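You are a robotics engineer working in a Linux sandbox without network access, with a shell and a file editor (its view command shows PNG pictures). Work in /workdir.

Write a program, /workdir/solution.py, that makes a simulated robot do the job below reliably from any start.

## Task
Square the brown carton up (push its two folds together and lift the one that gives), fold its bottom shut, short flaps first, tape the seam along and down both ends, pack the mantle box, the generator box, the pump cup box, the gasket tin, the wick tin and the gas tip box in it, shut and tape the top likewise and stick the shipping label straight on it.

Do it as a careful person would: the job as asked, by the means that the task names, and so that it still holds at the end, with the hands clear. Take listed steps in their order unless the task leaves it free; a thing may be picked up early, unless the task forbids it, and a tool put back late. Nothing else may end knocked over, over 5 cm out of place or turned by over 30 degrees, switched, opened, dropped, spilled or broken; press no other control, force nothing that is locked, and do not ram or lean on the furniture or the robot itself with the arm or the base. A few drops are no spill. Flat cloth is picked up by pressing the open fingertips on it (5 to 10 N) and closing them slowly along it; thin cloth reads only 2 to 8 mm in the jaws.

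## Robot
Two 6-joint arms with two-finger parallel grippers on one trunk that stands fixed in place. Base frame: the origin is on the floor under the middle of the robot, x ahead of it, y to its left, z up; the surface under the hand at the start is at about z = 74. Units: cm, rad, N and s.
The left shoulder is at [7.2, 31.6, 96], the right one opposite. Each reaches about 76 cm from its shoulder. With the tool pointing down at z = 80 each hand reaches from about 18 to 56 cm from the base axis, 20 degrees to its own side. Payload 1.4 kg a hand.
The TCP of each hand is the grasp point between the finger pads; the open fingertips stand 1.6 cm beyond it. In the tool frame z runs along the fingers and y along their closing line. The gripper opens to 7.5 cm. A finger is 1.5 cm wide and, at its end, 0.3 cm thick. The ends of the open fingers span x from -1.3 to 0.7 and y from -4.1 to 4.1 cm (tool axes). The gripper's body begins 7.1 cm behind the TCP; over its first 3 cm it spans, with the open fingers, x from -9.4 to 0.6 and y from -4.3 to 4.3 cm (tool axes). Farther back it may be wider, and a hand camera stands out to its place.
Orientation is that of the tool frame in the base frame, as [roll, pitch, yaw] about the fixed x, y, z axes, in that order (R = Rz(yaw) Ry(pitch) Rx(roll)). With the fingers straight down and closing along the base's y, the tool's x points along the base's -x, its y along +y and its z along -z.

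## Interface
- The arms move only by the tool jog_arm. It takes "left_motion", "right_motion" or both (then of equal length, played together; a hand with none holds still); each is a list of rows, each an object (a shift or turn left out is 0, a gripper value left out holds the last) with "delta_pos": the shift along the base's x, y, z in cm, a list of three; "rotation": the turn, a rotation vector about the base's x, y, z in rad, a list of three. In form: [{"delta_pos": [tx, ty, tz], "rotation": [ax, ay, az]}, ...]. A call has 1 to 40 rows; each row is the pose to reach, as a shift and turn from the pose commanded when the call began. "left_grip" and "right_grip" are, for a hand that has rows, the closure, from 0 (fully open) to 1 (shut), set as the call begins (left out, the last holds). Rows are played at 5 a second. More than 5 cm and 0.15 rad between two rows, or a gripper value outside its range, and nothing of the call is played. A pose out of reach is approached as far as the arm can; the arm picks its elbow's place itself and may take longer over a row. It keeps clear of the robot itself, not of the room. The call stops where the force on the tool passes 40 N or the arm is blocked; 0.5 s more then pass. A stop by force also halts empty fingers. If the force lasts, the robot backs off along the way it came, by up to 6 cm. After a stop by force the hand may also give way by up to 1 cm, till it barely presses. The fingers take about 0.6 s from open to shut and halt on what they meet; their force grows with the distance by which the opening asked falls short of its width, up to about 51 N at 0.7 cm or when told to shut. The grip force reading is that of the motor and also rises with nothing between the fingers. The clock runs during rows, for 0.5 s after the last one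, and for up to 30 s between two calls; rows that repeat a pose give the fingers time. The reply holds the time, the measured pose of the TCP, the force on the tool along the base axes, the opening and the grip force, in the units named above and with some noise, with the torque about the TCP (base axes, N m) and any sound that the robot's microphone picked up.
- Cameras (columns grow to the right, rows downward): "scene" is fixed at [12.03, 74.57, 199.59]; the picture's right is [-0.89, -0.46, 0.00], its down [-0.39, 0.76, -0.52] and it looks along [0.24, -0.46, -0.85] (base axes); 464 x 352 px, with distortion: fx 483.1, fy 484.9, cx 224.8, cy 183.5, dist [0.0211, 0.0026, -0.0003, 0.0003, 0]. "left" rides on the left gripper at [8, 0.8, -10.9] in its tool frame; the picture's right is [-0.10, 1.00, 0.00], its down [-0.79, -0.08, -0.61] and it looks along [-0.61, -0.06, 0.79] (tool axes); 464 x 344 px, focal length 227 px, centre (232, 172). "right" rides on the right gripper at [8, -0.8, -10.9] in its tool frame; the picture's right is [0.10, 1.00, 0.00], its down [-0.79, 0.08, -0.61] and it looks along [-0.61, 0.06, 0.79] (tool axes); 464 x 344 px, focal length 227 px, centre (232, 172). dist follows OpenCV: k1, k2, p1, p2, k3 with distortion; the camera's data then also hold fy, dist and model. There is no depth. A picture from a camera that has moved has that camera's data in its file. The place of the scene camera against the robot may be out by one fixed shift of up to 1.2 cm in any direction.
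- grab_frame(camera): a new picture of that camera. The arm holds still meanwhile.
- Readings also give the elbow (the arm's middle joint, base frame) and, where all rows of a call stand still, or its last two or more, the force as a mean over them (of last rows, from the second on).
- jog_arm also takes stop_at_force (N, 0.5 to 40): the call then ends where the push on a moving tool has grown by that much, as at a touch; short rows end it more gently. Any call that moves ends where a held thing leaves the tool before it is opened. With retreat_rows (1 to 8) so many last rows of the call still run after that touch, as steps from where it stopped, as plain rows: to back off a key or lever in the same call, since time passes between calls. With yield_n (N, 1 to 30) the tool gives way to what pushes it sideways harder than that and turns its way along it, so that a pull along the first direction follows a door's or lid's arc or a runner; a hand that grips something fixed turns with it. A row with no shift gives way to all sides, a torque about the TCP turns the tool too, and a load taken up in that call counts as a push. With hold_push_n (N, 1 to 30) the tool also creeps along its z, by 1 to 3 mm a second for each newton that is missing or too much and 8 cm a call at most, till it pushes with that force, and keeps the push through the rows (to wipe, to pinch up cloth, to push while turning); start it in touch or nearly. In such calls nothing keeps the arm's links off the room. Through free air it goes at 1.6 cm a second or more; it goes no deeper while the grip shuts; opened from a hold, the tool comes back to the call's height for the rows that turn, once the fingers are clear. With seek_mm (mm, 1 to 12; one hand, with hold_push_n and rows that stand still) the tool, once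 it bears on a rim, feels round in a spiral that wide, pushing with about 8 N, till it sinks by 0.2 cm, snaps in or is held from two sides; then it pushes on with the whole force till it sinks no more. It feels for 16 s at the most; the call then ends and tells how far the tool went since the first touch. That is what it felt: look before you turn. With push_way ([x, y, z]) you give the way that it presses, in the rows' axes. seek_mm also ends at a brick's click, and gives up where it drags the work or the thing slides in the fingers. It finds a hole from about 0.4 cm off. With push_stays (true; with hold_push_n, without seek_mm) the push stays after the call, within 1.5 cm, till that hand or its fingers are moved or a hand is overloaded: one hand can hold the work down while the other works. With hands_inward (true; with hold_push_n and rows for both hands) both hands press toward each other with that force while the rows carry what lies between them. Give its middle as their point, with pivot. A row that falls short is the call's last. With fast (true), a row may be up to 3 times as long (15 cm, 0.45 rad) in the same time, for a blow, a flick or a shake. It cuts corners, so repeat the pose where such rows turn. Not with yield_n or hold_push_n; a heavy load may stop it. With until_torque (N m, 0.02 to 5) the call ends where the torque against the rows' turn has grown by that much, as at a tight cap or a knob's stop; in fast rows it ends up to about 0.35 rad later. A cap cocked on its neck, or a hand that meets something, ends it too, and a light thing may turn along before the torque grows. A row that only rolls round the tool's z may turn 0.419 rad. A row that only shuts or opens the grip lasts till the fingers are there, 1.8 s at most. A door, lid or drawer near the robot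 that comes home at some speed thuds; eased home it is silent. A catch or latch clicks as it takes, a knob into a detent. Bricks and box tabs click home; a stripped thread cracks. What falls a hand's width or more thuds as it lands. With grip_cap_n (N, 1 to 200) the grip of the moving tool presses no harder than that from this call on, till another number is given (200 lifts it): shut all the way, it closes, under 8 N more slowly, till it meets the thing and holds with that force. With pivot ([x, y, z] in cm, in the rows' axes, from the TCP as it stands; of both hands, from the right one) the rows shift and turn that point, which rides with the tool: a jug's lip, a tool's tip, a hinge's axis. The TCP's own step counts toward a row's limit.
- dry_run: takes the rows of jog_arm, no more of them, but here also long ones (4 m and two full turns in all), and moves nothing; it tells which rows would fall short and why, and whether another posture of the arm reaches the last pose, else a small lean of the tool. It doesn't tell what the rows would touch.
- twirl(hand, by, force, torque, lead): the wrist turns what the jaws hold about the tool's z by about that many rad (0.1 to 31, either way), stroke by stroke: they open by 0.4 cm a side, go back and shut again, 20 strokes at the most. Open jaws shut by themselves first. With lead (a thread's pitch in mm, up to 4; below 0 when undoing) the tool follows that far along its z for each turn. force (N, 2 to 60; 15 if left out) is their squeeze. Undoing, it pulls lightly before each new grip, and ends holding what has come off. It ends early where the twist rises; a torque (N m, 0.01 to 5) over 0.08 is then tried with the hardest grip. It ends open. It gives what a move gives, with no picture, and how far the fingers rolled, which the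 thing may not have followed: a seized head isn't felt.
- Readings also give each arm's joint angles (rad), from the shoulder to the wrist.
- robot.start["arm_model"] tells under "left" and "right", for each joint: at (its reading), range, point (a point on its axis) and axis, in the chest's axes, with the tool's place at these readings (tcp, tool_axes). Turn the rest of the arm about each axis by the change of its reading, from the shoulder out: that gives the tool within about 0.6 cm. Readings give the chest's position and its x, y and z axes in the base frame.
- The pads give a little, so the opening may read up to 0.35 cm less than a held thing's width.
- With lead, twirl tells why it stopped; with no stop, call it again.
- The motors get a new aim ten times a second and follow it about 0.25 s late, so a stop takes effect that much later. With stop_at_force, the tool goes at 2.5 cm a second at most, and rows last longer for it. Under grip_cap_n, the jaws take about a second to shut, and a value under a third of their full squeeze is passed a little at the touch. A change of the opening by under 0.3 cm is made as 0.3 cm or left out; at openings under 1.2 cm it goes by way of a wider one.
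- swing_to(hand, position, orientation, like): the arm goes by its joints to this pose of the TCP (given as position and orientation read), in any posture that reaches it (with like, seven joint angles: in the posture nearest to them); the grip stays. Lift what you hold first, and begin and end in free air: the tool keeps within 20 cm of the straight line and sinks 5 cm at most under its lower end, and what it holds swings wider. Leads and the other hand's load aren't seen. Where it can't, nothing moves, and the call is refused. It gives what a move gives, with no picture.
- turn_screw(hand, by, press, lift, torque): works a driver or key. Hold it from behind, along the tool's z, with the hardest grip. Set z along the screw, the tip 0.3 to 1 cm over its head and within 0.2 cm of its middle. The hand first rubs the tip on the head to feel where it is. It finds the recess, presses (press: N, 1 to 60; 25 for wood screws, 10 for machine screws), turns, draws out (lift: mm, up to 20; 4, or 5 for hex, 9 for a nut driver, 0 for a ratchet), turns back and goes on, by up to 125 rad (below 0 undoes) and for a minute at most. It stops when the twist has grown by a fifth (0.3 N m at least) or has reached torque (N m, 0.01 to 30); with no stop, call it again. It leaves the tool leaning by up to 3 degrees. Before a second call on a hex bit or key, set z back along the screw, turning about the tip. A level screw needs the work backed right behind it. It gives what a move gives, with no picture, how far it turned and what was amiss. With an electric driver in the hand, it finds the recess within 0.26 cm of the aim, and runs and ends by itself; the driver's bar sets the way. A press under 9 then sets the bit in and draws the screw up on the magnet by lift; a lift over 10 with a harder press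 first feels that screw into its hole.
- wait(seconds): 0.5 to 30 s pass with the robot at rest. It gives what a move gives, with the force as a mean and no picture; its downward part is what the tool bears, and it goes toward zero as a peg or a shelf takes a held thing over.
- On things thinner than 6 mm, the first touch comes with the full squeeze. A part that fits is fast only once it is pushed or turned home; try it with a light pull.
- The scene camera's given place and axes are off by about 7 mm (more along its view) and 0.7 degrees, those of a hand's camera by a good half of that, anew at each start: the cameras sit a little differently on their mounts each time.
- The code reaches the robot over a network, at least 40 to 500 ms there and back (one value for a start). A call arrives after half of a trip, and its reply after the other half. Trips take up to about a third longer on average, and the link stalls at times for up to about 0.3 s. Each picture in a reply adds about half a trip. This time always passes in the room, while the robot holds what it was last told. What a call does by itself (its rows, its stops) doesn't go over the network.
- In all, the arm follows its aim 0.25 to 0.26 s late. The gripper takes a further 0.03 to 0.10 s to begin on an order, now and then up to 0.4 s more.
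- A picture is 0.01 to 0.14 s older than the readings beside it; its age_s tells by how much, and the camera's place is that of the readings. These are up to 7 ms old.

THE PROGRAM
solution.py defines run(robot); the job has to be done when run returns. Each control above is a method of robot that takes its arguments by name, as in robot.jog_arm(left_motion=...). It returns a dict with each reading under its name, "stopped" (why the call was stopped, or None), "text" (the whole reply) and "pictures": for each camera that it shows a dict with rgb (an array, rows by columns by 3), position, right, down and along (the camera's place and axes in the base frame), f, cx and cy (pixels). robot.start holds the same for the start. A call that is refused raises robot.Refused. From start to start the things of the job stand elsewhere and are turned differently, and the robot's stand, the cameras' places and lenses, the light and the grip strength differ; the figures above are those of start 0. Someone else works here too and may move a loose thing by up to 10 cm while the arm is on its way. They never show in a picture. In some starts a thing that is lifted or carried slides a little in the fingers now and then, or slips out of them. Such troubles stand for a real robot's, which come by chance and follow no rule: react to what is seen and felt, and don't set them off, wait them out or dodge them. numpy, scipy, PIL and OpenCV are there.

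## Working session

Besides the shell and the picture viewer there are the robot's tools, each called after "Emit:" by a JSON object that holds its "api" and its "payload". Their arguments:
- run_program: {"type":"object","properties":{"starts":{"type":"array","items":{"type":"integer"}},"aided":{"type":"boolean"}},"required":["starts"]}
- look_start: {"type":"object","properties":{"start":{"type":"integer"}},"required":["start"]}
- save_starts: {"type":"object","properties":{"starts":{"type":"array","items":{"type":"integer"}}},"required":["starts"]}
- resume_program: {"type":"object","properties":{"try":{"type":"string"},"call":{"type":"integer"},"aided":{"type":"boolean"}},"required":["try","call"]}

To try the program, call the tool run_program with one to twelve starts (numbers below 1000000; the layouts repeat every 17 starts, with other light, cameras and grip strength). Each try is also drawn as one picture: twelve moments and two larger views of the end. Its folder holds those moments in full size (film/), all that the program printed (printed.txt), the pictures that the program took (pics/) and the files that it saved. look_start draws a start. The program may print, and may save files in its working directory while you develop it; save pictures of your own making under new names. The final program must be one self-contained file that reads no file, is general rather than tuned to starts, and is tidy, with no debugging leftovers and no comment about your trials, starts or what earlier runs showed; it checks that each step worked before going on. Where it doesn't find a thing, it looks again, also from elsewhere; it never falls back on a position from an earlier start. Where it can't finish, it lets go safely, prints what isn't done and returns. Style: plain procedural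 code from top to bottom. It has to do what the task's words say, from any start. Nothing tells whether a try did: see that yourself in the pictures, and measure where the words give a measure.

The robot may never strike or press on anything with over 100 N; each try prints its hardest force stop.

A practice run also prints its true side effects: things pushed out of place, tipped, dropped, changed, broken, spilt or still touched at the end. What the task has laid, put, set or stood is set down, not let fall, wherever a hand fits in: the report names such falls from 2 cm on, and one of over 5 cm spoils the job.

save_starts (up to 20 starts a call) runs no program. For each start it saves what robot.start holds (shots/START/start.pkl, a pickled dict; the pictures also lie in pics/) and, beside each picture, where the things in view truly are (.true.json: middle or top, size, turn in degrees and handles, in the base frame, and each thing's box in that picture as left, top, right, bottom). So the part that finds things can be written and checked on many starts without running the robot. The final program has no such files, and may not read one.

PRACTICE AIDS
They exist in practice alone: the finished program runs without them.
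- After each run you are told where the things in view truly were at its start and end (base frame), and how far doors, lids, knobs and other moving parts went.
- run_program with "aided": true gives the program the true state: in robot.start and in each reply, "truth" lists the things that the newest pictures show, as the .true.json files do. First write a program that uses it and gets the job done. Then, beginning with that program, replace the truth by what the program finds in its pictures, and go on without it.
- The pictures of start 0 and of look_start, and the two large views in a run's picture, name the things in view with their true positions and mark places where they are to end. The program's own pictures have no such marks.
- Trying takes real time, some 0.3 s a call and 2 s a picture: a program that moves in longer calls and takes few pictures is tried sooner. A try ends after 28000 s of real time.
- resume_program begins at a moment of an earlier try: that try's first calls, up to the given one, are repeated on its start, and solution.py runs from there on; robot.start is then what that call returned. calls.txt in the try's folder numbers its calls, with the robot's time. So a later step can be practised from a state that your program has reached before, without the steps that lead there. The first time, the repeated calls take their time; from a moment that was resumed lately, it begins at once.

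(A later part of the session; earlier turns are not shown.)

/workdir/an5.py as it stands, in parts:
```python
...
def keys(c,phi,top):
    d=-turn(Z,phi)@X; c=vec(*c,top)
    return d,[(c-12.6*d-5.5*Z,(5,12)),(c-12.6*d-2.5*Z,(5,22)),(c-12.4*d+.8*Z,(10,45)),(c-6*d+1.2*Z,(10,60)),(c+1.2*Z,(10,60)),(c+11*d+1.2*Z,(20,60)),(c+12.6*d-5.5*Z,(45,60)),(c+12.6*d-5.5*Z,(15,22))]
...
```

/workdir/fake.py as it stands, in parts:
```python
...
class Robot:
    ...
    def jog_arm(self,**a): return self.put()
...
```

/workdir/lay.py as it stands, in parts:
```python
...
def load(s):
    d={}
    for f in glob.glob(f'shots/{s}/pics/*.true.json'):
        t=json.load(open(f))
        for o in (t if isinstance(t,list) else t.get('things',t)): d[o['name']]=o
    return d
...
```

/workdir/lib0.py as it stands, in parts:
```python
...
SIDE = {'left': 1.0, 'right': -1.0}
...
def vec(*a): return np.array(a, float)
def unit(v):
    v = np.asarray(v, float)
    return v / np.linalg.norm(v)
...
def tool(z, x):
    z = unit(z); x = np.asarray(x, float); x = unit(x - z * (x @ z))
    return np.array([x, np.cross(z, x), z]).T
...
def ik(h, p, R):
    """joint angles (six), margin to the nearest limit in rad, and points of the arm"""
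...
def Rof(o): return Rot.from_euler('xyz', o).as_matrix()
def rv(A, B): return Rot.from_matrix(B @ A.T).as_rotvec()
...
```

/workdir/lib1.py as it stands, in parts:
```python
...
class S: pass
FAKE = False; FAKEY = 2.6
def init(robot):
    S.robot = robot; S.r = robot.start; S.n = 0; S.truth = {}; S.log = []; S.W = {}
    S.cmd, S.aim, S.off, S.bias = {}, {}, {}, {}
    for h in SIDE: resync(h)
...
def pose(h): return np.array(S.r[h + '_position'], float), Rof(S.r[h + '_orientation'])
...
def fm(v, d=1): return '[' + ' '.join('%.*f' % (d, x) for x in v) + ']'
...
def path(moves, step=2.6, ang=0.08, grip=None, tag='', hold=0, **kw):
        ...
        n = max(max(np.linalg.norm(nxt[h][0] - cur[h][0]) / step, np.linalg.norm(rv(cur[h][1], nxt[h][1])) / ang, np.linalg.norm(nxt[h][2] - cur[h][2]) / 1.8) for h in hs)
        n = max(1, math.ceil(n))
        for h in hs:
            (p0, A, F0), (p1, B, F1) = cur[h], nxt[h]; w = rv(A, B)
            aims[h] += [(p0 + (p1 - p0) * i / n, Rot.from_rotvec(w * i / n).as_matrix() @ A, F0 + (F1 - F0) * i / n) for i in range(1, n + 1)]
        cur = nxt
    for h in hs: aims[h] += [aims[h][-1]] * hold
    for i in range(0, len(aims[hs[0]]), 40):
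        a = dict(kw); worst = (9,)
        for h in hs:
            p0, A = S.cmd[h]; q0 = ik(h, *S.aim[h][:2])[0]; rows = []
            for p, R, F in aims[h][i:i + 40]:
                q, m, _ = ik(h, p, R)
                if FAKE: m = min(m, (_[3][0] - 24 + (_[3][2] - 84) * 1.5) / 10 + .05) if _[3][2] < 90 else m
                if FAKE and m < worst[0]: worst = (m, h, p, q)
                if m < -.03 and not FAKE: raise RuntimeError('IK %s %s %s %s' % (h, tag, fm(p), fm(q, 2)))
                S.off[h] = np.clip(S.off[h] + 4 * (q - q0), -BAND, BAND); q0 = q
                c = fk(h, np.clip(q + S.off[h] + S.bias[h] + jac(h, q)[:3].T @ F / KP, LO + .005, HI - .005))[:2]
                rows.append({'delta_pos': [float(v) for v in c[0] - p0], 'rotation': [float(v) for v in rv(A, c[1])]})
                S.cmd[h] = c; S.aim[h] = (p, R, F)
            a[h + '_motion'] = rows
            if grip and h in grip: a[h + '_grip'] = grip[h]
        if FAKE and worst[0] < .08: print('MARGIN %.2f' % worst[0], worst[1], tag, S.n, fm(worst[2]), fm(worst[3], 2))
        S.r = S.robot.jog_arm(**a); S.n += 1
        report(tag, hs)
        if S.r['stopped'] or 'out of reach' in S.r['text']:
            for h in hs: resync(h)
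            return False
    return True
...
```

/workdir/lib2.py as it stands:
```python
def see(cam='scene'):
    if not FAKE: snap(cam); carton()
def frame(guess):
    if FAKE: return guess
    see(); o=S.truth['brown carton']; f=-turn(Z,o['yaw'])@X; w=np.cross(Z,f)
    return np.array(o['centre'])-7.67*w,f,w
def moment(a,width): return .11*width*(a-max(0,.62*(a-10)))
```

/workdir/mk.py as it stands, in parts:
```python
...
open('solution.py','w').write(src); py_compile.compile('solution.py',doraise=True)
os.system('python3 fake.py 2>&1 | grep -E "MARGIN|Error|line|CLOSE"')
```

```bash
cd /workdir; cat runs/061_start1/printed.txt | cut -c1-260 | head -50; ls runs/061_start1/film runs/061_start1/pics
```

```text
-- far_flap 33
   T 34 bbf=-6 rw=94 lw=94 | carton [43.8 2.2 86.6] y-176 t90
30 [-2 -1 -6] [0.3 -0.0 0.7]   T 39 lbf=27 rw=90 bbf=-6 lw=90 | carton [43.9 1.5 86.6] y-173 t90
60 [-2 -1 -3] [-1.4 -0.6 -3.0]   T 41 lbf=91 rw=90 lw=90 bbf=-6 | carton [43.1 1.0 86.6] y-174 t90
85 [-2 -0 -2] [-1.6 -1.0 -3.3]   T 43 lbf=111 rw=90 lw=90 bbf=-6 | carton [42.8 0.9 86.6] y-174 t90
108 [0 1 -8] [-2.0 -1.3 -3.0]   T 45 lbf=122 rw=90 lw=90 bbf=-6 | carton [42.8 0.8 86.6] y-174 t90
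   T 47 rw=87 lbf=68 bbf=-6 lw=87 | carton [45.6 1.5 86.6] y-173 t90
-- near_flap 47
   T 48 rw=87 lbf=68 bbf=-6 lw=87 | carton [45.6 1.5 86.6] y-173 t90
49 # l p[30.3 -7.6 99.8] e[-0.5 0.5 1.8] a[-0 -1 -8] F[-1 7 -3] w6.05
49 # r p[59.1 -6.4 100.3] e[-2.0 -0.0 10.3] a[0 -8 -1] F[-12 -3 -5] w0.00  left hand out of reach, approached as far as the arm can: row 6 (row 6: the arm would meet the other arm; short by 1.6 cm and 0.07 rad)
50 # r p[59.2 -6.4 99.3] e[0.6 0.3 9.3] a[2 -11 -1] F[1 0 -0] w0.00
50 # l p[30.4 -7.7 99.4] e[-3.3 -0.0 1.4] a[0 -1 -8] F[0 -3 -0] w6.05 stopped in row 3 (left hand): the arm was blocked (arm near the other arm); the commanded pose is now the meas 
51 # l p[30.5 -7.7 99.3] e[-6.0 -0.3 1.7] a[0 -1 -8] F[-0 1 -0] w6.05  left hand out of reach, approached as far as the arm can: row 1 (row 1: the arm would meet the other arm; short by 0.8 cm and 0.017 rad)
52 # l p[30.9 -7.4 99.3] e[-1.9 0.4 -3.7] a[0 -1 -7] F[-1 2 -1] w6.05
52 # r p[59.2 -6.4 99.2] e[-1.4 0.0 -0.8] a[-3 0 -2] F[-12 -4 -4] w0.00  left hand out of reach, approached as far as the arm can: row 1 (row 1: the arm would meet the other arm; short by 0.9 cm and 0.017 rad) | right hand out of reach, approached as far as th
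   T 53 lbf=68 lw=87 rw=87 bbf=-6 | carton [45.6 1.5 86.6] y-173 t90
-- front_flap 53
   T 54 lbf=68 lw=87 rw=87 bbf=-6 | carton [45.6 1.5 86.6] y-173 t90
20 [1 -4 -2] [-0.2 0.5 -2.0]   T 60 fbf=7 lbf=68 lw=90 | carton [45.3 0.9 87.0] y-174 t91
45 [1 -5 -1] [-1.5 2.6 -5.1]   T 62 lbf=68 | carton [45.4 0.3 86.6] y-172 t90
70 [1 -5 -7] [-1.6 3.7 -3.9]   T 64 fbf=7 lbf=68 btf=3 | carton [45.4 -0.2 86.6] y-172 t90
92 [2 -7 -15] [-1.6 4.0 -2.0]   T 66 fbf=10 lbf=69 btf=6 ftf=-4 | carton [45.5 -0.6 86.6] y-173 t90
   T 68 bbf=-4 lbf=68 rw=88 lw=88 | carton [47.1 -1.8 86.6] y-174 t86
-- back_flap 68
   T 69 bbf=-4 lbf=68 rw=88 lw=88 | carton [47.1 -1.8 86.6] y-174 t86
Traceback (most recent call last):
  File "solution.py", line 336, in run
    print('--',f.__name__,S.n); f()
                                ~^^
  File "solution.py", line 322, in back_flap
    fold('right','left',C-7.5*w,-w,C+7.5*w,(20,45,70,92),1.3)
    ~~~~^^^^^^^^^^^^^^^^^^^^^^^^^^^^^^^^^^^^^^^^^^^^^^^^^^^^^
  File "solution.py", line 307, in fold
    path({h:[over(*push(h,H,o,0,4)),push(h,H,o,0,3)],b:[brace(b,B,-o,2,10),brace(b,B,-o,2.5)]},grip={h:.2,b:1},tag='#',step=1.8)
    ~~~~^^^^^^^^^^^^^^^^^^^^^^^^^^^^^^^^^^^^^^^^^^^^^^^^^^^^^^^^^^^^^^^^^^^^^^^^^^^^^^^^^^^^^^^^^^^^^^^^^^^^^^^^^^^^^^^^^^^^^^^^
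  File "solution.py", line 118, in path
    if m < -.03 and not FAKE: raise RuntimeError('IK %s %s %s %s' % (h, tag, fm(p), fm(q, 2)))
                              ^^^^^^^^^^^^^^^^^^^^^^^^^^^^^^^^^^^^^^^^^^^^^^^^^^^^^^^^^^^^^^^^
RuntimeError: IK right # [49.2 -22.0 99.8] [-0.05 0.67 0.96 1.58 0.69 -1.81]
runs/061_start1/film:
00_85s.png
01_86s.png
02_102s.png
03_102s.png
04_107s.png
05_114s.png
06_120s.png
07_131s.png
08_138s.png
09_140s.png
10_147s.png
11_148s.png

runs/061_start1/pics:
047_scene.json
047_scene.png
048_scene.json
048_scene.png
055_scene.json
055_scene.png
057_scene.json
057_scene.png
059_scene.json
059_scene.png
061_scene.json
061_scene.png
063_scene.json
063_scene.png
064_scene.json
064_scene.png
069_scene.json
069_scene.png
070_scene.json
070_scene.png
077_scene.json
077_scene.png
079_scene.json
079_scene.png
081_scene.json
081_scene.png
083_scene.json
083_scene.png
085_scene.json
085_scene.png
086_scene.json
086_scene.png
```

View /workdir/runs/061_start1/film.png

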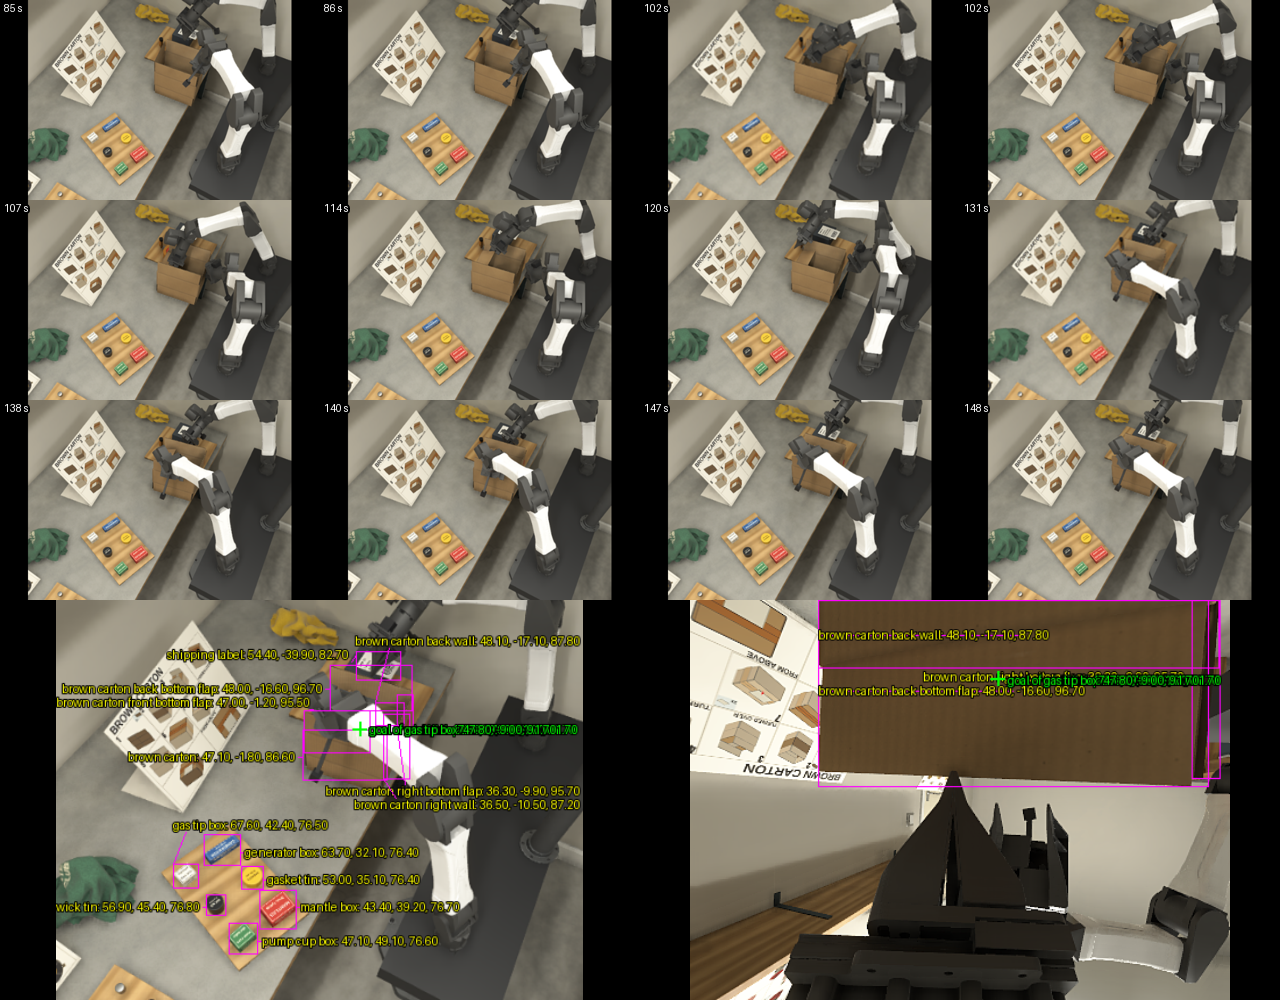

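```bash
cd /workdir; grep -l dry_run *.py; grep -h -B2 -A6 dry_run e*.py | head -40; cat fake.py; cat mk.sh; grep -rh "dry_run" runs/*/calls.txt | head -3 | cut -c1-300
```

```text
e6.py
    p0,A=S.cmd[h]
    rows=[{'delta_pos':[float(v) for v in p-p0],'rotation':[float(v) for v in rv(A,R)]} for p,R in pts]
    r=S.robot.dry_run(**{h+'_motion':rows})
    return r['text']
def run(robot):
    init(robot)
    R=tool(vec(1,.3,-.6),-Y)
    go('right',vec(50,-8,90),R,tag='#')
    first=True
"""kinematic stand-in: python3 fake.py [run folder [log index]] ; reports IK margins"""
import sys,pickle,numpy as np
g={}; exec(open('solution.py').read(),g); g['FAKE']=True; import os; g['FAKEY']=float(os.environ.get('FY',2.6))
from scipy.spatial.transform import Rotation as Rot
st=pickle.load(open('shots/1/start.pkl','rb'))
if len(sys.argv)>1:
    st=dict(st,**pickle.load(open(sys.argv[1]+'/log.pkl','rb'))[int(sys.argv[2]) if len(sys.argv)>2 else -1][0])
st['text']='';st['stopped']=None
class Robot:
    start=st
    def put(self):
        S=g['S']; r=dict(S.r)
        for h in g['SIDE']:
            r[h+'_position']=list(S.aim[h][0]); r[h+'_orientation']=list(Rot.from_matrix(S.aim[h][1]).as_euler('xyz'))
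        return r
    def jog_arm(self,**a): return self.put()
    def wait(self,**a): return self.put()
    def swing_to(self,hand,position,orientation,like):
        return dict(g['S'].r,**{hand+'_position':position,hand+'_orientation':orientation})
    def grab_frame(self,camera): return {'pictures':st['pictures'],'truth':[]}
g['report']=lambda tag,hs:None
g['run'](Robot())
#!/bin/sh
cat lib0.py lib1.py lib2.py "$@" > solution.py; python3 -m py_compile solution.py
2 5.9 s dry_run
3 6.1 s dry_run
4 6.4 s dry_run
```

```bash
cd /workdir; cat > e20.py <<'E'
def run(robot):
    init(robot); rng=np.random.default_rng(1); out=[]
    def sample(h):
        s=SIDE[h]
        while True:
            p=vec(rng.uniform(30,58),s*rng.uniform(-10,10),rng.uniform(80,100))
            z=unit(-Z*rng.uniform(.2,1.3)+vec(rng.uniform(-.4,1),-s*rng.uniform(-.4,1),0)); R=tool(z,rng.normal(size=3))
            L=[(p+s*Y*d,R) for d in (0,7,14,20)]
            if all(ik(h,*w)[1]>.08 and (ik(h,*w)[2][3][0]>26-(ik(h,*w)[2][3][2]-84)*1.5) for w in L): return p,R
    for i in range(900):
        T={h:sample(h) for h in SIDE}; a={}
        ds=np.r_[20,20,np.linspace(18,0,19)]
        for h in SIDE:
            p0,A=pose(h); p,R=T[h]
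            a[h+'_motion']=[{'delta_pos':[float(v) for v in p+SIDE[h]*d*Y-p0],'rotation':[float(v) for v in rv(A,R)]} for d in ds]
        try: t=robot.dry_run(**a)['text']
        except robot.Refused as e: t='REF '+str(e)
        out.append((T,ds,t))
        if i<2: print(t[:700])
        if i%50==49: pickle.dump(out,open('dry.pkl','wb'))
E
./mk.sh e20.py
```

```text
(no output)
```

Emit:
{"api": "run_program", "payload": {"starts": [1]}}

```text
start 1: the program ran to its end; ended at 214 s after 900 calls; force stops 0; side effects: none; picture: runs/062_start1/film.png
truly, at the start (base frame, cm): brown carton middle [51.4, 10.1, 74.2], turned -88.0 degrees; mantle box middle [43.4, 39.2, 76.7], turned 67.0 degrees; brown carton inside top [46.9, 9.9, 81.8], turned -88.0 degrees; generator box middle [63.7, 32.1, 76.4], turned 68.0 degrees; pump cup box middle [47.1, 49.1, 76.6], turned 72.0 degrees; gasket tin middle [53.0, 35.1, 76.4], turned 67.0 degrees; wick tin middle [56.9, 45.4, 76.8], turned 72.0 degrees; gas tip box middle [67.6, 42.4, 76.5], turned 72.0 degrees; shipping label middle [54.4, -39.9, 82.7], turned -89.0 degrees; brown carton back bottom flap middle [43.0, -5.2, 75.1], turned to 0.0 degrees (shut 90.0, open 0.0); brown carton front bottom flap middle [42.5, 9.8, 74.2], turned to 0.0 degrees (shut 90.0, open 0.0); brown carton left bottom flap middle [42.8, 13.3, 74.8], turned to 0.0 degrees (shut 90.0, open 0.0); brown carton back wall middle [51.9, -4.9, 75.1], turned to 178.0 degrees (shut 90.0, open 0.0); brown carton left wall middle [51.3, 13.6, 74.8], turned to 2.0 degrees (shut 90.0, open 0.0); brown carton back top flap middle [60.7, -4.7, 75.1], turned to 0.0 degrees (shut 90.0, open 0.0); red tape gun middle [53.5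, -24.4, 78.1], turned 1.0 degrees
truly, at the end (base frame, cm): brown carton middle [51.4, 10.1, 74.2], turned -88.0 degrees; mantle box middle [43.4, 39.2, 76.7], turned 67.0 degrees; brown carton inside top [46.9, 9.9, 81.8], turned -88.0 degrees; generator box middle [63.7, 32.1, 76.4], turned 68.0 degrees; pump cup box middle [47.1, 49.1, 76.6], turned 72.0 degrees; gasket tin middle [53.0, 35.1, 76.4], turned 67.0 degrees; wick tin middle [56.9, 45.4, 76.8], turned 72.0 degrees; gas tip box middle [67.6, 42.4, 76.5], turned 72.0 degrees; shipping label middle [54.4, -39.9, 82.7], turned -89.0 degrees; brown carton back bottom flap middle [43.0, -5.2, 75.1], turned to 0.0 degrees (shut 90.0, open 0.0); brown carton front bottom flap middle [42.5, 9.8, 74.2], turned to 0.0 degrees (shut 90.0, open 0.0); brown carton left bottom flap middle [42.8, 13.3, 74.8], turned to 0.0 degrees (shut 90.0, open 0.0); brown carton back wall middle [51.9, -4.9, 75.1], turned to 178.0 degrees (shut 90.0, open 0.0); brown carton left wall middle [51.3, 13.6, 74.8], turned to 2.0 degrees (shut 90.0, open 0.0); brown carton back top flap middle [60.7, -4.7, 75.1], turned to 0.0 degrees (shut 90.0, open 0.0); red tape gun middle [53.5, -24.4, 78.1], turned 1.0 degrees
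truly, parts that move: brown carton back bottom flap turns from 90 (shut) to 0 (open) degrees: 0 at the start, 0 to 0 on the way, 0 at the end; brown carton front bottom flap turns from 90 (shut) to 0 (open) degrees: 0 at the start, 0 to 0 on the way, 0 at the end; brown carton left bottom flap turns from 90 (shut) to 0 (open) degrees: 0 at the start, 0 to 0 on the way, 0 at the end; brown carton back wall turns from 90 (shut) to 0 (open) degrees: 178 at the start, 178 to 178 on the way, 178 at the end; brown carton left wall turns from 90 (shut) to 0 (open) degrees: 2 at the start, 2 to 2 on the way, 2 at the end; brown carton back top flap turns from 90 (shut) to 0 (open) degrees: 0 at the start, 0 to 0 on the way, 0 at the end
every row is in reach
left hand would fall short: row 20, 21 (row 20: the arm would meet the other arm; short by 0.4 cm and 0.0 rad; another posture of the arm reaches the last pose)
right hand would fall short: row 21 (row 21: the arm would meet the other arm; short by 1.0 cm and 0.0 rad; another posture of the arm reaches the last pose)
```

```bash
cd /workdir; cat > an7.py <<'E'
import re,pickle,collections
exec(open('lib0.py').read())
D=pickle.load(open('runs/062_start1/dry.pkl','rb'))
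print(collections.Counter(m for T,ds,t in D for m in (re.findall(r'row \d+: ([^;]*);',t) or [t[:30]])))
data=[]
for T,ds,t in D:
    if t.startswith('every'): data.append((T,None)); continue
    ms=re.findall(r'\(row (\d+): ([^;]*); short by ([\d.]+) cm',t)
    if not ms or any('other arm' not in m[1] for m in ms): continue
    k=min(int(m[0]) for m in ms)
    if k<4: continue
    data.append((T,ds[k-1]))
print(len(data),sum(d is None for T,d in data))
pickle.dump(data,open('dry2.pkl','wb'))
print(collections.Counter(d for T,d in data))
st=pickle.load(open('shots/1/start.pkl','rb')); print(st['arm_model'].keys(), st['arm_model']['left'].keys() if isinstance(st['arm_model']['left'],dict) else 0)
E
python3 an7.py
```

```text
Counter({'every row is in reach': 656, 'the arm would meet the other arm': 430, 'joint 4 at its end (1 is at the shoulder)': 10, "the arm would meet the robot's body": 7})
883 656
Counter({None: 656, np.float64(1.0): 32, np.float64(4.0): 29, np.float64(3.0): 27, np.float64(0.0): 26, np.float64(2.0): 25, np.float64(5.0): 21, np.float64(6.0): 15, np.float64(7.0): 11, np.float64(8.0): 11, np.float64(9.0): 9, np.float64(10.0): 8, np.float64(11.0): 5, np.float64(12.0): 3, np.float64(13.0): 3, np.float64(15.0): 1, np.float64(14.0): 1})
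dict_keys(['left', 'right']) dict_keys(['at', 'range', 'point', 'axis', 'slides', 'tcp', 'tool_axes'])
```

```bash
cd /workdir; cat > an8.py <<'E'
import pickle
exec(open('lib0.py').read())
from scipy.optimize import minimize,least_squares
D=pickle.load(open('dry2.pkl','rb'))
rows=[]
for T,d in D:
    for dd,y in ([(0,1)] if d is None else [(d,-1),(d+1,1)]):
        r=[]
        for h in SIDE:
            p,R=T[h]; p=p+SIDE[h]*dd*Y; r+=[p,R,ik(h,p,R)[2]]
        rows.append(r+[y])
P=[np.array([r[i] for r in rows]) for i in range(7)]; y=P[6]
def seg(a,b,c,d):
    u=b-a;v=d-c;w=a-c; A=(u*u).sum(-1)+1e-9;B=(u*v).sum(-1);C=(v*v).sum(-1)+1e-9;Dd=(u*w).sum(-1);E=(v*w).sum(-1)
    s=np.clip((B*E-C*Dd)/(A*C-B*B+1e-9),0,1); t=np.clip((B*s+E)/C,0,1); s=np.clip((B*t-Dd)/A,0,1)
    return np.linalg.norm(w+s[...,None]*u-t[...,None]*v,axis=-1)
x0=np.array([[0,-3,0,0,3,0,2.5],[-4.4,0,-8,-4.4,0,-16,5],[8,0,-11,0,0,-12,3],[-4.4,-4,-8,-4.4,4,-8,3.5],[0,0,0,-3,0,-7,3]],float)
def caps(x,p,R,J,s):
    c=x[:-3].reshape(-1,7); m=vec(1,s,1)
    a=p[:,None]+np.einsum('nij,kj->nki',R,c[:,:3]*m); b=p[:,None]+np.einsum('nij,kj->nki',R,c[:,3:6]*m)
    return np.concatenate([a,J[:,:3]],1),np.concatenate([b,J[:,1:]],1),np.r_[c[:,6],x[-3:]]
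def dist(x):
    a,b,r=caps(x,*P[:3],1);c,d,q=caps(x,*P[3:6],-1)
    return (seg(a[:,:,None],b[:,:,None],c[:,None],d[:,None])-r[:,None]-q).reshape(len(y),-1).min(1)
x=np.r_[x0.ravel(),5,5,5]; xi=x.copy()
for sc in (1.5,.7,.4):
    x=least_squares(lambda x:np.r_[np.sqrt(np.log1p(np.exp(np.clip(-y*dist(x)/sc,-30,30)))+1e-9),.05*(x-xi)],x,max_nfev=40).x
    e=y*dist(x); print(sc,(e<0).mean(),(e<-.5).mean(),(e<-1).mean(),e.min())
print(x[:-3].reshape(-1,7),x[-3:])
E
time python3 an8.py
```

```text
1.5 0.20540540540540542 0.17927927927927928 0.13603603603603603 -5.881091430333274
0.7 0.209009009009009 0.10990990990990991 0.05945945945945946 -5.270148854611665
0.4 0.22882882882882882 0.07747747747747748 0.036036036036036036 -5.470660731730671
[[ -1.89  -9.34   1.73   4.96   8.82   2.44   0.17]
 [-11.93   4.14   4.75  -9.33  -6.63 -24.06   0.22]
 [ 19.17   0.01  -5.38   4.69  -6.48 -15.7    0.19]
 [ -5.38 -13.66  -6.45  -7.11  12.46 -11.1    0.11]
 [  0.25   0.66  22.19  -3.51  -1.15   0.53   0.02]] [ 0.31 -0.01  0.68]
real	0m55.386s
user	0m57.901s
sys	0m8.600s
```

```bash
cd /workdir; sed -i '/^x=np.r_/,$d' an8.py; cat >> an8.py <<'E'
import sys
x0=np.array([[0,-3,0,0,3,0,1.5],[-4.4,0,-8,-4.4,0,-16,3.5],[8,0,-11,2,0,-12,2],[-4.4,-4,-9,-4.4,4,-9,2.5],[0,0,0,-3,0,-7,2]],float)
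x=np.r_[x0.ravel(),3.5,3.5,3.5]; xi=x.copy()
d=dist(x); b=y<0; print('boundary',np.percentile(d[b],[5,25,50,75,95]),'free',np.percentile(d[~b],[1,5,25]))
a,bb,r=caps(x,*P[:3],1);c,dd,q=caps(x,*P[3:6],-1)
M=(seg(a[:,:,None],bb[:,:,None],c[:,None],dd[:,None])-r[:,None]-q)
for i in np.where(b)[0][:40]:
    k=np.unravel_index(M[i].argmin(),M[i].shape); print(k[0],k[1],'%.1f'%M[i].min(),end=' | ')
for sc in (.6,.3):
    x=least_squares(lambda x:np.r_[np.sqrt(np.log1p(np.exp(np.clip(-y*dist(x)/sc,-30,30)))+1e-9),.4*(x-xi)],x,max_nfev=25).x
    e=y*dist(x); print(sc,(e<0).mean(),(e<-.5).mean(),(e<-1).mean(),e.min())
print(x[:-3].reshape(-1,7),x[-3:])
E
time python3 an8.py
```

```text
boundary [-3.52 -1.34  0.48  2.5   5.31] free [-6.02 -4.65 -1.75]
1 0 -0.0 | 3 3 4.4 | 6 0 0.8 | 2 0 -3.5 | 7 4 0.9 | 2 0 -1.5 | 2 1 -3.7 | 1 0 0.6 | 3 3 1.9 | 3 3 -4.2 | 1 1 1.8 | 7 2 0.3 | 3 1 -2.4 | 3 1 -3.4 | 1 1 1.2 | 7 0 -0.3 | 1 2 4.8 | 1 0 0.4 | 1 0 -1.0 | 2 3 -0.7 | 4 4 -3.2 | 3 1 1.5 | 1 6 7.1 | 7 0 -0.3 | 4 1 -3.9 | 4 4 -2.8 | 3 0 3.8 | 0 3 5.5 | 0 2 1.8 | 3 0 1.3 | 3 7 1.5 | 0 1 -1.1 | 0 2 -1.0 | 2 4 -2.7 | 4 2 -2.2 | 2 4 -3.9 | 2 1 -0.7 | 3 7 8.9 | 3 3 1.8 | 3 0 3.0 | 0.6 0.22522522522522523 0.109009009009009 0.06756756756756757 -6.411864240232553
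0.3 0.24684684684684685 0.08018018018018018 0.03963963963963964 -5.617809667850812
[[  1.88 -10.98   0.91  -1.57   9.89  -0.23   0.04]
 [-11.78   1.48   2.09  -9.02  -0.27 -19.82   0.27]
 [ 15.28   1.09  -8.78  -2.46  -2.87 -15.64   0.26]
 [ -4.94 -11.98 -10.75  -8.67  12.06 -10.4    0.31]
 [ -3.29   0.09   8.4   -2.21  -0.18  -8.08   0.2 ]] [-0.02  0.42 -0.12]
real	0m25.635s
user	0m25.869s
sys	0m4.087s
```

```bash
cd /workdir; sed -i '/^import sys/,$d' an8.py; cp an8.py an9.py; cat >> an9.py <<'E'
def poly(p,R,J,e):
    pts=np.concatenate([J,(p+e*R[:,:,2])[:,None]],1); return pts[:,:-1],pts[:,1:]
b=y<0
for e in (0,-4,-8):
    a,bb=poly(*P[:3],e);c,d=poly(*P[3:6],e)
    M=seg(a[:,:,None],bb[:,:,None],c[:,None],d[:,None]); m=M.reshape(len(y),-1).min(1)
    print(e,np.percentile(m[b],[0,5,25,50,75,95,100]),np.percentile(m[~b],[0,1,5,25]))
import re
DD=pickle.load(open('runs/062_start1/dry.pkl','rb'))
k=0
for T,ds,t in DD:
    if 'other arm' in t and k<6: print(re.sub('another posture of the arm reaches the last pose|the arm would meet the other arm|hand would fall short','',t).replace('\n',' / ')); k+=1
E
python3 an9.py
```

```text
0 [ 0.25  2.59  6.64  9.6  12.01 15.22 21.59] [0.01 0.57 1.88 6.85]
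-4 [ 0.17  4.77  8.7  10.93 12.53 15.59 21.18] [0.01 0.82 2.62 7.94]
-8 [ 1.06  6.84 10.25 12.13 13.67 17.12 20.13] [ 0.01  1.08  3.34 10.04]
left : row 20, 21 (row 20: ; short by 0.4 cm and 0.0 rad; ) / right : row 21 (row 21: ; short by 1.0 cm and 0.0 rad; )
left : row 14, 15, 16 (row 14: ; short by 1.0 cm and 0.0 rad; no clear posture reaches the last pose from here; it does with the tool turned by [-0.227, 0.14, -0.052] rad about the base axes) / right : row 15, 16 (row 15: ; short by 1.0 cm and 0.0 rad; )
left : row 20, 21 (row 20: ; short by 0.8 cm and 0.0 rad; ) / right : row 21 (row 21: ; short by 1.0 cm and 0.0 rad; )
left : row 18, 19, 20 (row 18: ; short by 1.0 cm and 0.0 rad; no clear posture reaches the last pose from here; it does with the tool turned by [-0.157, -0.209, -0.035] rad about the base axes) / right : row 19, 20 (row 19: ; short by 1.0 cm and 0.0 rad; )
left : row 12, 13 (row 12: ; short by 1.3 cm and 0.0 rad; no clear posture reaches the last pose from here) / right : row 12, 13 (row 12: ; short by 1.0 cm and 0.0 rad; )
left : row 14, 15, 16 (row 14: ; short by 0.8 cm and 0.0 rad; no clear posture reaches the last pose from here; it does with the tool turned by [-0.454, 0.157, -0.209] rad about the base axes) / right : row 15, 16 (row 15: ; short by 1.0 cm and 0.0 rad; )
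```

```bash
cd /workdir; cp an8.py an9.py; cat >> an9.py <<'E'
def poly(p,R,J,e):
    pts=np.concatenate([J,(p+e*R[:,:,2])[:,None]],1); return pts[:,:-1],pts[:,1:]
b=y<0
a,bb=poly(*P[:3],0);c,d=poly(*P[3:6],0)
M=seg(a[:,:,None],bb[:,:,None],c[:,None],d[:,None]); m=M.reshape(len(y),-1).min(1)
for i in np.where(~b&(m<4))[0][:14]:
    print(np.unravel_index(M[i].argmin(),(4,4))[0],np.unravel_index(M[i].argmin(),(4,4))[1],'%.1f'%m[i],P[0][i],P[3][i],P[2][i][3],P[5][i][3],y[i-1])
import collections
DD=pickle.load(open('runs/062_start1/dry.pkl','rb'))
print(collections.Counter(t[:200] for T,ds,t in DD if t.startswith('every')))
print(''.join('.' if t.startswith('every') else 'x' for T,ds,t in DD))
E
python3 an9.py
```

```text
3 3 3.7 [52.19 -9.57 80.78] [46.17 -3.06 88.21] [46.99 -4.96 96.51] [ 40.41 -10.95 102.37] 1
1 1 2.6 [31.58 -9.39 82.14] [44.54  7.47 80.1 ] [42.6  -2.21 93.23] [37.43 13.39 94.61] 1
3 3 0.5 [52.59 -8.32 87.35] [46.84  5.5  80.1 ] [43.25  1.17 98.24] [45.9  -2.57 95.26] 1
3 3 1.6 [38.72 -2.52 93.76] [36.25 -2.6  82.64] [ 34.22   2.05 109.72] [39.65  0.15 99.28] 1
3 3 2.2 [47.1  -2.45 94.04] [40.94  8.55 95.32] [ 36.38   8.56 101.76] [ 45.    -0.95 109.08] 1
3 2 2.1 [40.27 -6.13 90.07] [45.32  2.66 80.82] [ 31.8    3.51 101.53] [33.95  1.73 93.7 ] 1
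3 3 1.4 [47.34  2.41 88.71] [42.95  5.69 88.56] [34.24  0.93 99.76] [ 38.71  -1.11 103.78] 1
1 3 1.4 [42.32 -3.51 82.06] [38.57  6.55 91.24] [41.07  0.77 98.67] [ 36.17   2.59 107.81] 1
3 3 2.7 [43.54  5.94 93.77] [41.22  8.41 97.58] [ 44.46  12.43 109.67] [ 38.52  -4.05 109.12] 1
1 1 1.8 [33.5  -2.47 92.1 ] [35.81  3.58 91.47] [ 25.7   -7.36 106.63] [ 25.3    3.26 105.08] 1
3 3 3.7 [40.86 -6.17 94.61] [47.35 -7.54 82.92] [ 28.13  -3.72 105.91] [42.13 -9.1  99.23] 1
3 3 1.1 [38.1  -2.93 83.56] [34.86  1.03 85.49] [33.28  6.01 97.45] [ 38.07  -6.61 100.56] -1
3 3 1.8 [42.97 -1.1  95.39] [46.11  1.73 94.15] [ 39.17   4.33 111.27] [ 40.37   0.31 110.31] 1
1 1 2.9 [47.93 -8.23 90.84] [46.34  6.16 93.2 ] [ 34.44 -15.56  98.6 ] [ 35.7   -1.97 104.  ] 1
Counter({'every row is in reach': 656})
.x..x..x..x..x...x.......x.xxx.x...x...........x.x..x.xx..........xx......x.......xx....x.x.xx........x...x...xxx..x.xx........x.x.........x.....x.x.x.x.......xx.x..xxx.....x...x.x....xx.x......xx.xx.x....x....x..x.x..x.x....x.........x..xx..xx..x......x...x......x...x....xx.x......x.x....xxx....xx....xx..x.x...x....x.xx..x........x......x....xx.xx.x.......x....x.....x.x.x.x........x...xx....x.xx..x..x..x.x....xxxx.xxx.x..xx...x....xx.x.x.....x..x...x..x.......x........x.........x.x......x.....x..........xx....x.x..x...x.x...x...x.x..........x...x......xxxx....x.x..x...x....x.....x....x..x..x.x...x.x......x..x..x....x.x.........x......xx..x.x...xx.x..x.xx..xx........x..x.......xx...x..................xx..x.xx....x...xx....x.xx......x...x.....x.........x.....x.xx........x.x....x....xx..x.x...xx.x...x.x.x......xxx.xx.x...x.x..x.....x.......x....x...xx.x........x..x...............x.....x.x.
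```

```bash
cd /workdir; sed -i 's/for T,d in D:/for T,d in [e for e in D if e[1] is not None]:/' an8.py; cp an8.py an9.py; cat >> an9.py <<'E'
x0=np.array([[0,-3,0,0,3,0,2],[-4.4,0,-8,-4.4,0,-16,4.5],[8,0,-11,2,0,-12,3],[-4.4,-4,-9,-4.4,4,-9,3.5],[0,0,0,-3,0,-7,3]],float)
x=np.r_[x0.ravel(),4.5,4.5,4.5]; xi=x.copy()
for w in (.3,.1):
    x=least_squares(lambda x:np.r_[dist(x)-.6*y,w*(x-xi)],x,loss='soft_l1',max_nfev=40).x
    e=dist(x)-.6*y; print(np.percentile(e,[0,5,25,50,75,95,100]))
print(x[:-3].reshape(-1,7),x[-3:])
E
python3 an9.py
```

```text
[-3.92 -2.22 -0.78  0.01  0.78  2.31  4.86]
[-3.92 -2.22 -0.77  0.01  0.78  2.31  4.86]
[[ -3.15  -4.69  -3.67   4.38   1.92  -1.34   1.48]
 [-16.48   4.48  -3.09 -21.29  -7.05 -23.59  -2.98]
 [ 16.47   2.59 -16.45  10.62  -3.6  -11.52  -3.8 ]
 [ -7.32  -5.62 -12.57  -3.57   4.66  -9.19   1.62]
 [  1.64  -1.48   4.97 -15.3   -4.29   5.05  -1.17]] [4.43 4.05 6.  ]
```

```bash
cd /workdir; cp an8.py an9.py; cat >> an9.py <<'E'
import glob,re,collections
DD=pickle.load(open('runs/062_start1/dry.pkl','rb'))
print(collections.Counter((tuple((m[0][0],int(m[1])-int(ms[0][1]),m[2]=='1.0') for m in ms)) for ms in [re.findall(r'(left|right) hand would fall short[^(]*\(row (\d+): [^;]*other arm; short by ([\d.]+) cm',t) for T,ds,t in DD] if ms))
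rows=[]
for f in sorted(glob.glob('runs/*/log.pkl')):
    try: L=pickle.load(open(f,'rb'))
    except Exception as e: continue
    for e in L:
        r=e[0]; bl='other arm' in r['text']
        if bl: P_={h:(np.array(r[h+'_position']),Rof(r[h+'_orientation'])) for h in SIDE}
        else: P_={h:e[1][h][:2] for h in SIDE}
        rows.append([v for h in SIDE for v in (*P_[h],ik(h,*P_[h])[2])]+[-1 if bl else 1,f[5:8]])
P=[np.array([r[i] for r in rows]) for i in range(8)]; y=P[6]
x0=np.array([[0,-3,0,0,3,0,1.5],[-4.4,0,-8,-4.4,0,-16,3.5],[8,0,-11,2,0,-12,2],[-4.4,-4,-9,-4.4,4,-9,2.5],[0,0,0,-3,0,-7,2]],float)
x=np.r_[x0.ravel(),3.5,3.5,3.5]
a,bb,r=caps(x,*P[:3],1);c,dd,q=caps(x,*P[3:6],-1)
M=(seg(a[:,:,None],bb[:,:,None],c[:,None],dd[:,None])-r[:,None]-q); d=dist(x)
f=lambda i:'%s %d%d %.1f'%(P[7][i],*np.unravel_index(M[i].argmin(),M[i].shape),d[i])
print('blocked',' | '.join(f(i) for i in np.where(y<0)[0][:60]))
print('free',' | '.join(f(i) for i in np.where(y>0)[0][np.argsort(d[y>0])[:25]]))
E
python3 an9.py
```

```text
Counter({(('l', 0, False), ('r', 1, True)): 125, (('l', 0, True), ('r', 1, True)): 25, (('l', 0, False),): 21, (('l', 0, False), ('r', -1, True)): 21, (('l', 0, False), ('r', 0, True)): 16, (('l', 0, False), ('r', -1, False)): 12, (('r', 0, False),): 4, (('l', 0, True), ('r', -1, False)): 2, (('r', 0, True),): 1, (('l', 0, False), ('r', 1, False)): 1})
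blocked 019 11 4.3 | 022 11 6.2 | 022 11 6.2 | 022 11 6.2 | 022 11 6.2 | 026 10 5.5 | 026 10 5.5 | 026 10 5.5 | 026 10 5.5 | 036 30 3.4 | 036 30 3.4 | 054 37 5.5 | 054 33 5.1 | 054 33 4.0 | 059 36 7.8 | 061 36 7.1 | 061 36 6.8 | 061 36 6.9 | 061 36 6.9
free 057 03 -2.3 | 057 03 -0.7 | 047 11 0.6 | 034 03 1.4 | 008 04 1.4 | 034 43 1.5 | 034 43 1.5 | 034 03 1.6 | 034 43 1.6 | 047 11 1.7 | 053 30 1.7 | 036 34 1.7 | 034 43 1.8 | 021 62 2.2 | 054 33 2.2 | 036 34 2.5 | 020 62 2.8 | 008 00 2.8 | 034 03 3.0 | 037 42 3.1 | 037 42 3.1 | 037 02 3.1 | 037 42 3.2 | 036 30 3.2 | 037 42 3.4
```

```bash
cd /workdir; python3 - <<'E'
import cv2,numpy as np
o=[]
for f in ('runs/061_start1/pics/070_scene.png','runs/061_start1/pics/085_scene.png','runs/061_start1/pics/061_scene.png'):
    a=cv2.imread(f)[20:200,200:400]; o.append(cv2.resize(a,None,fx=2.4,fy=2.4,interpolation=cv2.INTER_CUBIC))
cv2.imwrite('v/m.png',np.hstack(o))
E
```

```text
(no output)
```

View /workdir/v/m.png

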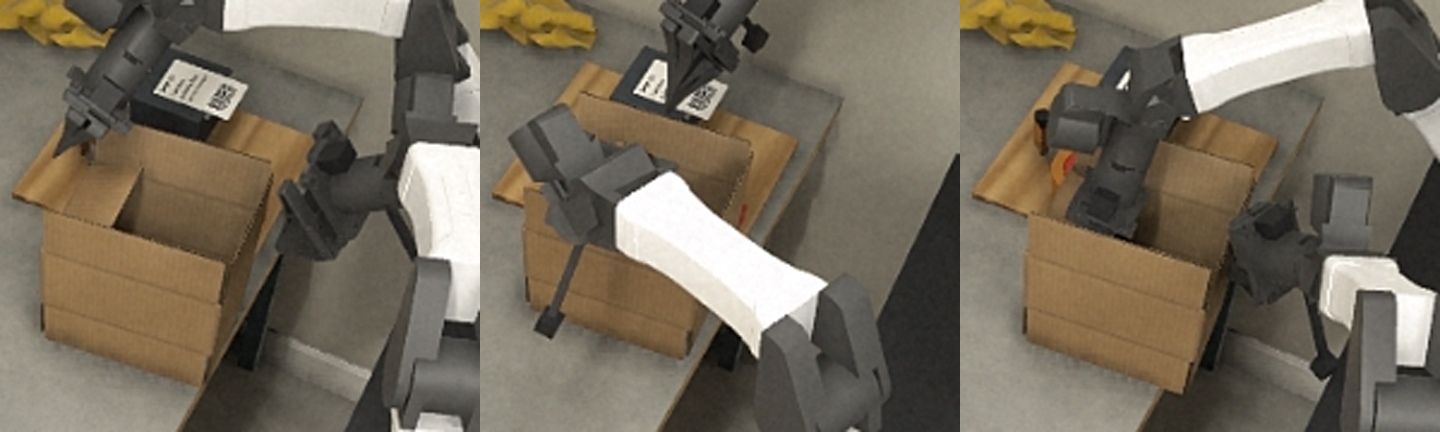

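```bash
cd /workdir; sed -i '/^x0=np.array(\[\[0,-3,0,0,3,0,1.5\]/,$d' an9.py; sed -i '/^rows=\[\]$/{x;s/^/x/;/^xx$/{x;s/.*/rows=[r+["dry"] for r in rows]/;b};x}' an9.py; cat >> an9.py <<'E'
dry=P[7]=='dry'
x0=np.array([[0,-2,0,0,2,0,2],[-4.4,0,-8,-4.4,0,-17,4.5],[8,0,-11,8,0,-11,2],[-4.4,-3,-9,-4.4,3,-9,4],[0,0,0,-4,0,-7,3],[-11,0,-10,-11,0,-13,3]],float)
x=np.r_[x0.ravel(),5,5,5]; xi=x.copy(); W=np.r_[np.tile([1,1,1,1,1,1,.1],6),.1,.1,.1]
def res(x):
    d=dist(x); return np.r_[np.where(dry,d-.6*y,np.where(y<0,d,np.minimum(d,0))*1.5),W*(x-xi)*.8]
keep=dry|(y<0)|(dist(x)<5); P=[p[keep] for p in P]; y=P[6]; dry=dry[keep]
x=least_squares(res,x,loss='soft_l1',max_nfev=40).x
d=dist(x); print(np.percentile((d-.6*y)[dry],[0,5,25,50,75,95,100])); print(d[~dry&(y<0)],np.sort(d[~dry&(y>0)])[:15])
print(x[:-3].reshape(-1,7),x[-3:])
E
python3 an9.py
```

```text
Counter({(('l', 0, False), ('r', 1, True)): 125, (('l', 0, True), ('r', 1, True)): 25, (('l', 0, False),): 21, (('l', 0, False), ('r', -1, True)): 21, (('l', 0, False), ('r', 0, True)): 16, (('l', 0, False), ('r', -1, False)): 12, (('r', 0, False),): 4, (('l', 0, True), ('r', -1, False)): 2, (('r', 0, True),): 1, (('l', 0, False), ('r', 1, False)): 1})
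[-3.77 -1.18 -0.51  0.03  0.59  1.79  5.08]
[ 0.41 -0.2  -0.2  -0.2  -0.2   0.2   0.19  0.17  0.16  0.68  0.68 -0.37 -0.45 -0.37  2.09 -0.03 -0.34 -0.27 -0.04] [-3.5  -1.96 -1.52 -0.99 -0.71 -0.68 -0.53 -0.45 -0.39 -0.34 -0.33 -0.31 -0.24 -0.22 -0.21]
[[  4.01  -6.49  -3.39  -8.55   5.74  -0.46   0.21]
 [ -4.43   0.57  -7.07  -2.34   0.46 -16.74   0.73]
 [  3.52   1.25  -8.02  11.33   0.02 -11.65   0.6 ]
 [ -6.   -10.24 -11.95  -0.4    7.65  -9.77   0.85]
 [  1.47  -1.59   7.25  -6.7   -4.31  -4.29   0.54]
 [-10.36  -5.82 -10.33 -13.29   4.26 -13.87   0.59]] [5.72 4.06 2.71]
```

```bash
cd /workdir; cat >> lib0.py <<'E'
CAPS=np.array([[4.01,-6.49,-3.39,-8.55,5.74,-.46,.21],[-4.43,.57,-7.07,-2.34,.46,-16.74,.73],[3.52,1.25,-8.02,11.33,.02,-11.65,.6],[-6,-10.24,-11.95,-.4,7.65,-9.77,.85],[1.47,-1.59,7.25,-6.7,-4.31,-4.29,.54],[-10.36,-5.82,-10.33,-13.29,4.26,-13.87,.59]])
def apart(P):
    c=[]
    for h in SIDE:
        p,R=P[h][:2]; m=vec(1,SIDE[h],1); J=ik(h,p,R)[2]
        c.append((np.r_[p+(CAPS[:,:3]*m)@R.T,J[:3]],np.r_[p+(CAPS[:,3:6]*m)@R.T,J[1:]],np.r_[CAPS[:,6],5.72,4.06,2.71]))
    (a,b,r),(c,d,q)=c; a=a[:,None];b=b[:,None]
    u=b-a;v=d-c;w=a-c; A=(u*u).sum(-1)+1e-9;B=(u*v).sum(-1);C=(v*v).sum(-1)+1e-9;D=(u*w).sum(-1);E=(v*w).sum(-1)
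    s=np.clip((B*E-C*D)/(A*C-B*B+1e-9),0,1); t=np.clip((B*s+E)/C,0,1); s=np.clip((B*t-D)/A,0,1)
    M=np.linalg.norm(w+s[...,None]*u-t[...,None]*v,axis=-1)-r[:,None]-q
    return M.min(),np.unravel_index(M.argmin(),M.shape)
E
python3 - <<'E'
s=open('/workdir/lib1.py').read()
s=s.replace("a = dict(kw); worst = (9,)","a = dict(kw); worst = (9,); tr={h:[] for h in hs}")
s=s.replace("S.cmd[h] = c; S.aim[h] = (p, R, F)","S.cmd[h] = c; S.aim[h] = (p, R, F); tr[h].append(c)")
s=s.replace("        S.r = S.robot.jog_arm(**a); S.n += 1\n","""        if FAKE:
            d,k=min((apart({h:tr[h][k] if h in hs else S.cmd[h] for h in SIDE}),k) for k in range(len(rows)))
            if d[0]<2: print('CLOSE %.1f pair %d%d call %d row %d/%d'%(d[0],*d[1],S.n,k,len(rows)),*[fm((tr[h][k] if h in hs else S.cmd[h])[0]) for h in SIDE])
        S.r = S.robot.jog_arm(**a); S.n += 1
""")
open('/workdir/lib1.py','w').write(s)
s=open('/workdir/mk.py').read().replace('MARGIN|Error','^--|MARGIN|Error')
open('/workdir/mk.py','w').write(s)
E
python3 mk.py
```

```text
-- hook 0
CLOSE 1.5 pair 04 call 3 row 8/9 [45.7 5.4 68.6] [39.7 -3.8 76.9]
CLOSE 1.4 pair 04 call 4 row 0/4 [45.7 5.4 68.6] [39.9 -3.7 78.3]
CLOSE 1.7 pair 04 call 5 row 0/8 [45.7 5.4 68.6] [40.8 -3.5 79.2]
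CLOSE 0.6 pair 04 call 6 row 2/3 [45.7 5.4 68.6] [42.8 -3.7 77.8]
CLOSE -0.0 pair 04 call 7 row 0/16 [46.4 4.9 69.4] [42.8 -3.7 77.8]
-- square 9
-- stand 19
-- true_up 21
CLOSE 0.9 pair 00 call 21 row 25/26 [42.3 -1.8 97.0] [48.5 -13.9 99.0]
CLOSE 0.1 pair 00 call 22 row 2/18 [40.5 -1.8 98.2] [48.5 -13.9 99.0]
CLOSE -0.2 pair 00 call 23 row 7/8 [39.5 -1.4 97.6] [48.5 -13.9 99.0]
CLOSE -0.2 pair 00 call 24 row 0/3 [39.5 -1.4 97.6] [48.5 -13.9 99.0]
CLOSE 1.3 pair 00 call 25 row 0/4 [39.0 0.4 99.7] [48.1 -14.1 100.3]
-- far_flap 26
CLOSE -0.3 pair 03 call 28 row 9/10 [34.6 -4.7 91.8] [55.8 -5.6 92.8]
CLOSE -0.8 pair 03 call 29 row 2/11 [34.6 -4.7 91.8] [53.6 -6.2 91.4]
30 [-1 -0 -6] [0.0 0.0 0.0]CLOSE 0.1 pair 03 call 30 row 2/9 [34.6 -4.7 91.8] [50.7 -6.1 91.5]
60 [-0 -0 -8] [0.0 0.0 0.0]CLOSE 1.1 pair 05 call 31 row 2/7 [34.6 -4.7 91.8] [49.3 -7.2 89.0]
85 [-0 -0 -9] [0.0 0.0 0.0]CLOSE 1.2 pair 03 call 32 row 4/7 [34.6 -4.7 91.8] [48.8 -7.7 85.3]
108 [1 0 -14] [0.0 0.0 0.0]CLOSE 1.5 pair 05 call 33 row 0/17 [34.6 -4.7 91.8] [49.5 -7.3 86.7]
-- near_flap 34
CLOSE 1.2 pair 36 call 34 row 12/13 [31.2 -4.8 97.1] [61.8 -7.3 89.6]
CLOSE 0.6 pair 36 call 35 row 1/6 [32.4 -5.2 97.7] [60.5 -6.8 90.4]
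CLOSE 1.6 pair 37 call 36 row 1/8 [35.8 -4.9 97.4] [58.8 -6.8 90.4]
30 [3 -0 -4] [0.0 0.0 0.0]60 [1 0 -7] [0.0 0.0 0.0]85 [-0 0 -8] [0.0 0.0 0.0]108 [1 -0 -13] [0.0 0.0 0.0]CLOSE 0.5 pair 37 call 40 row 6/16 [39.9 -4.8 94.4] [61.0 -7.2 89.5]
-- front_flap 41
```

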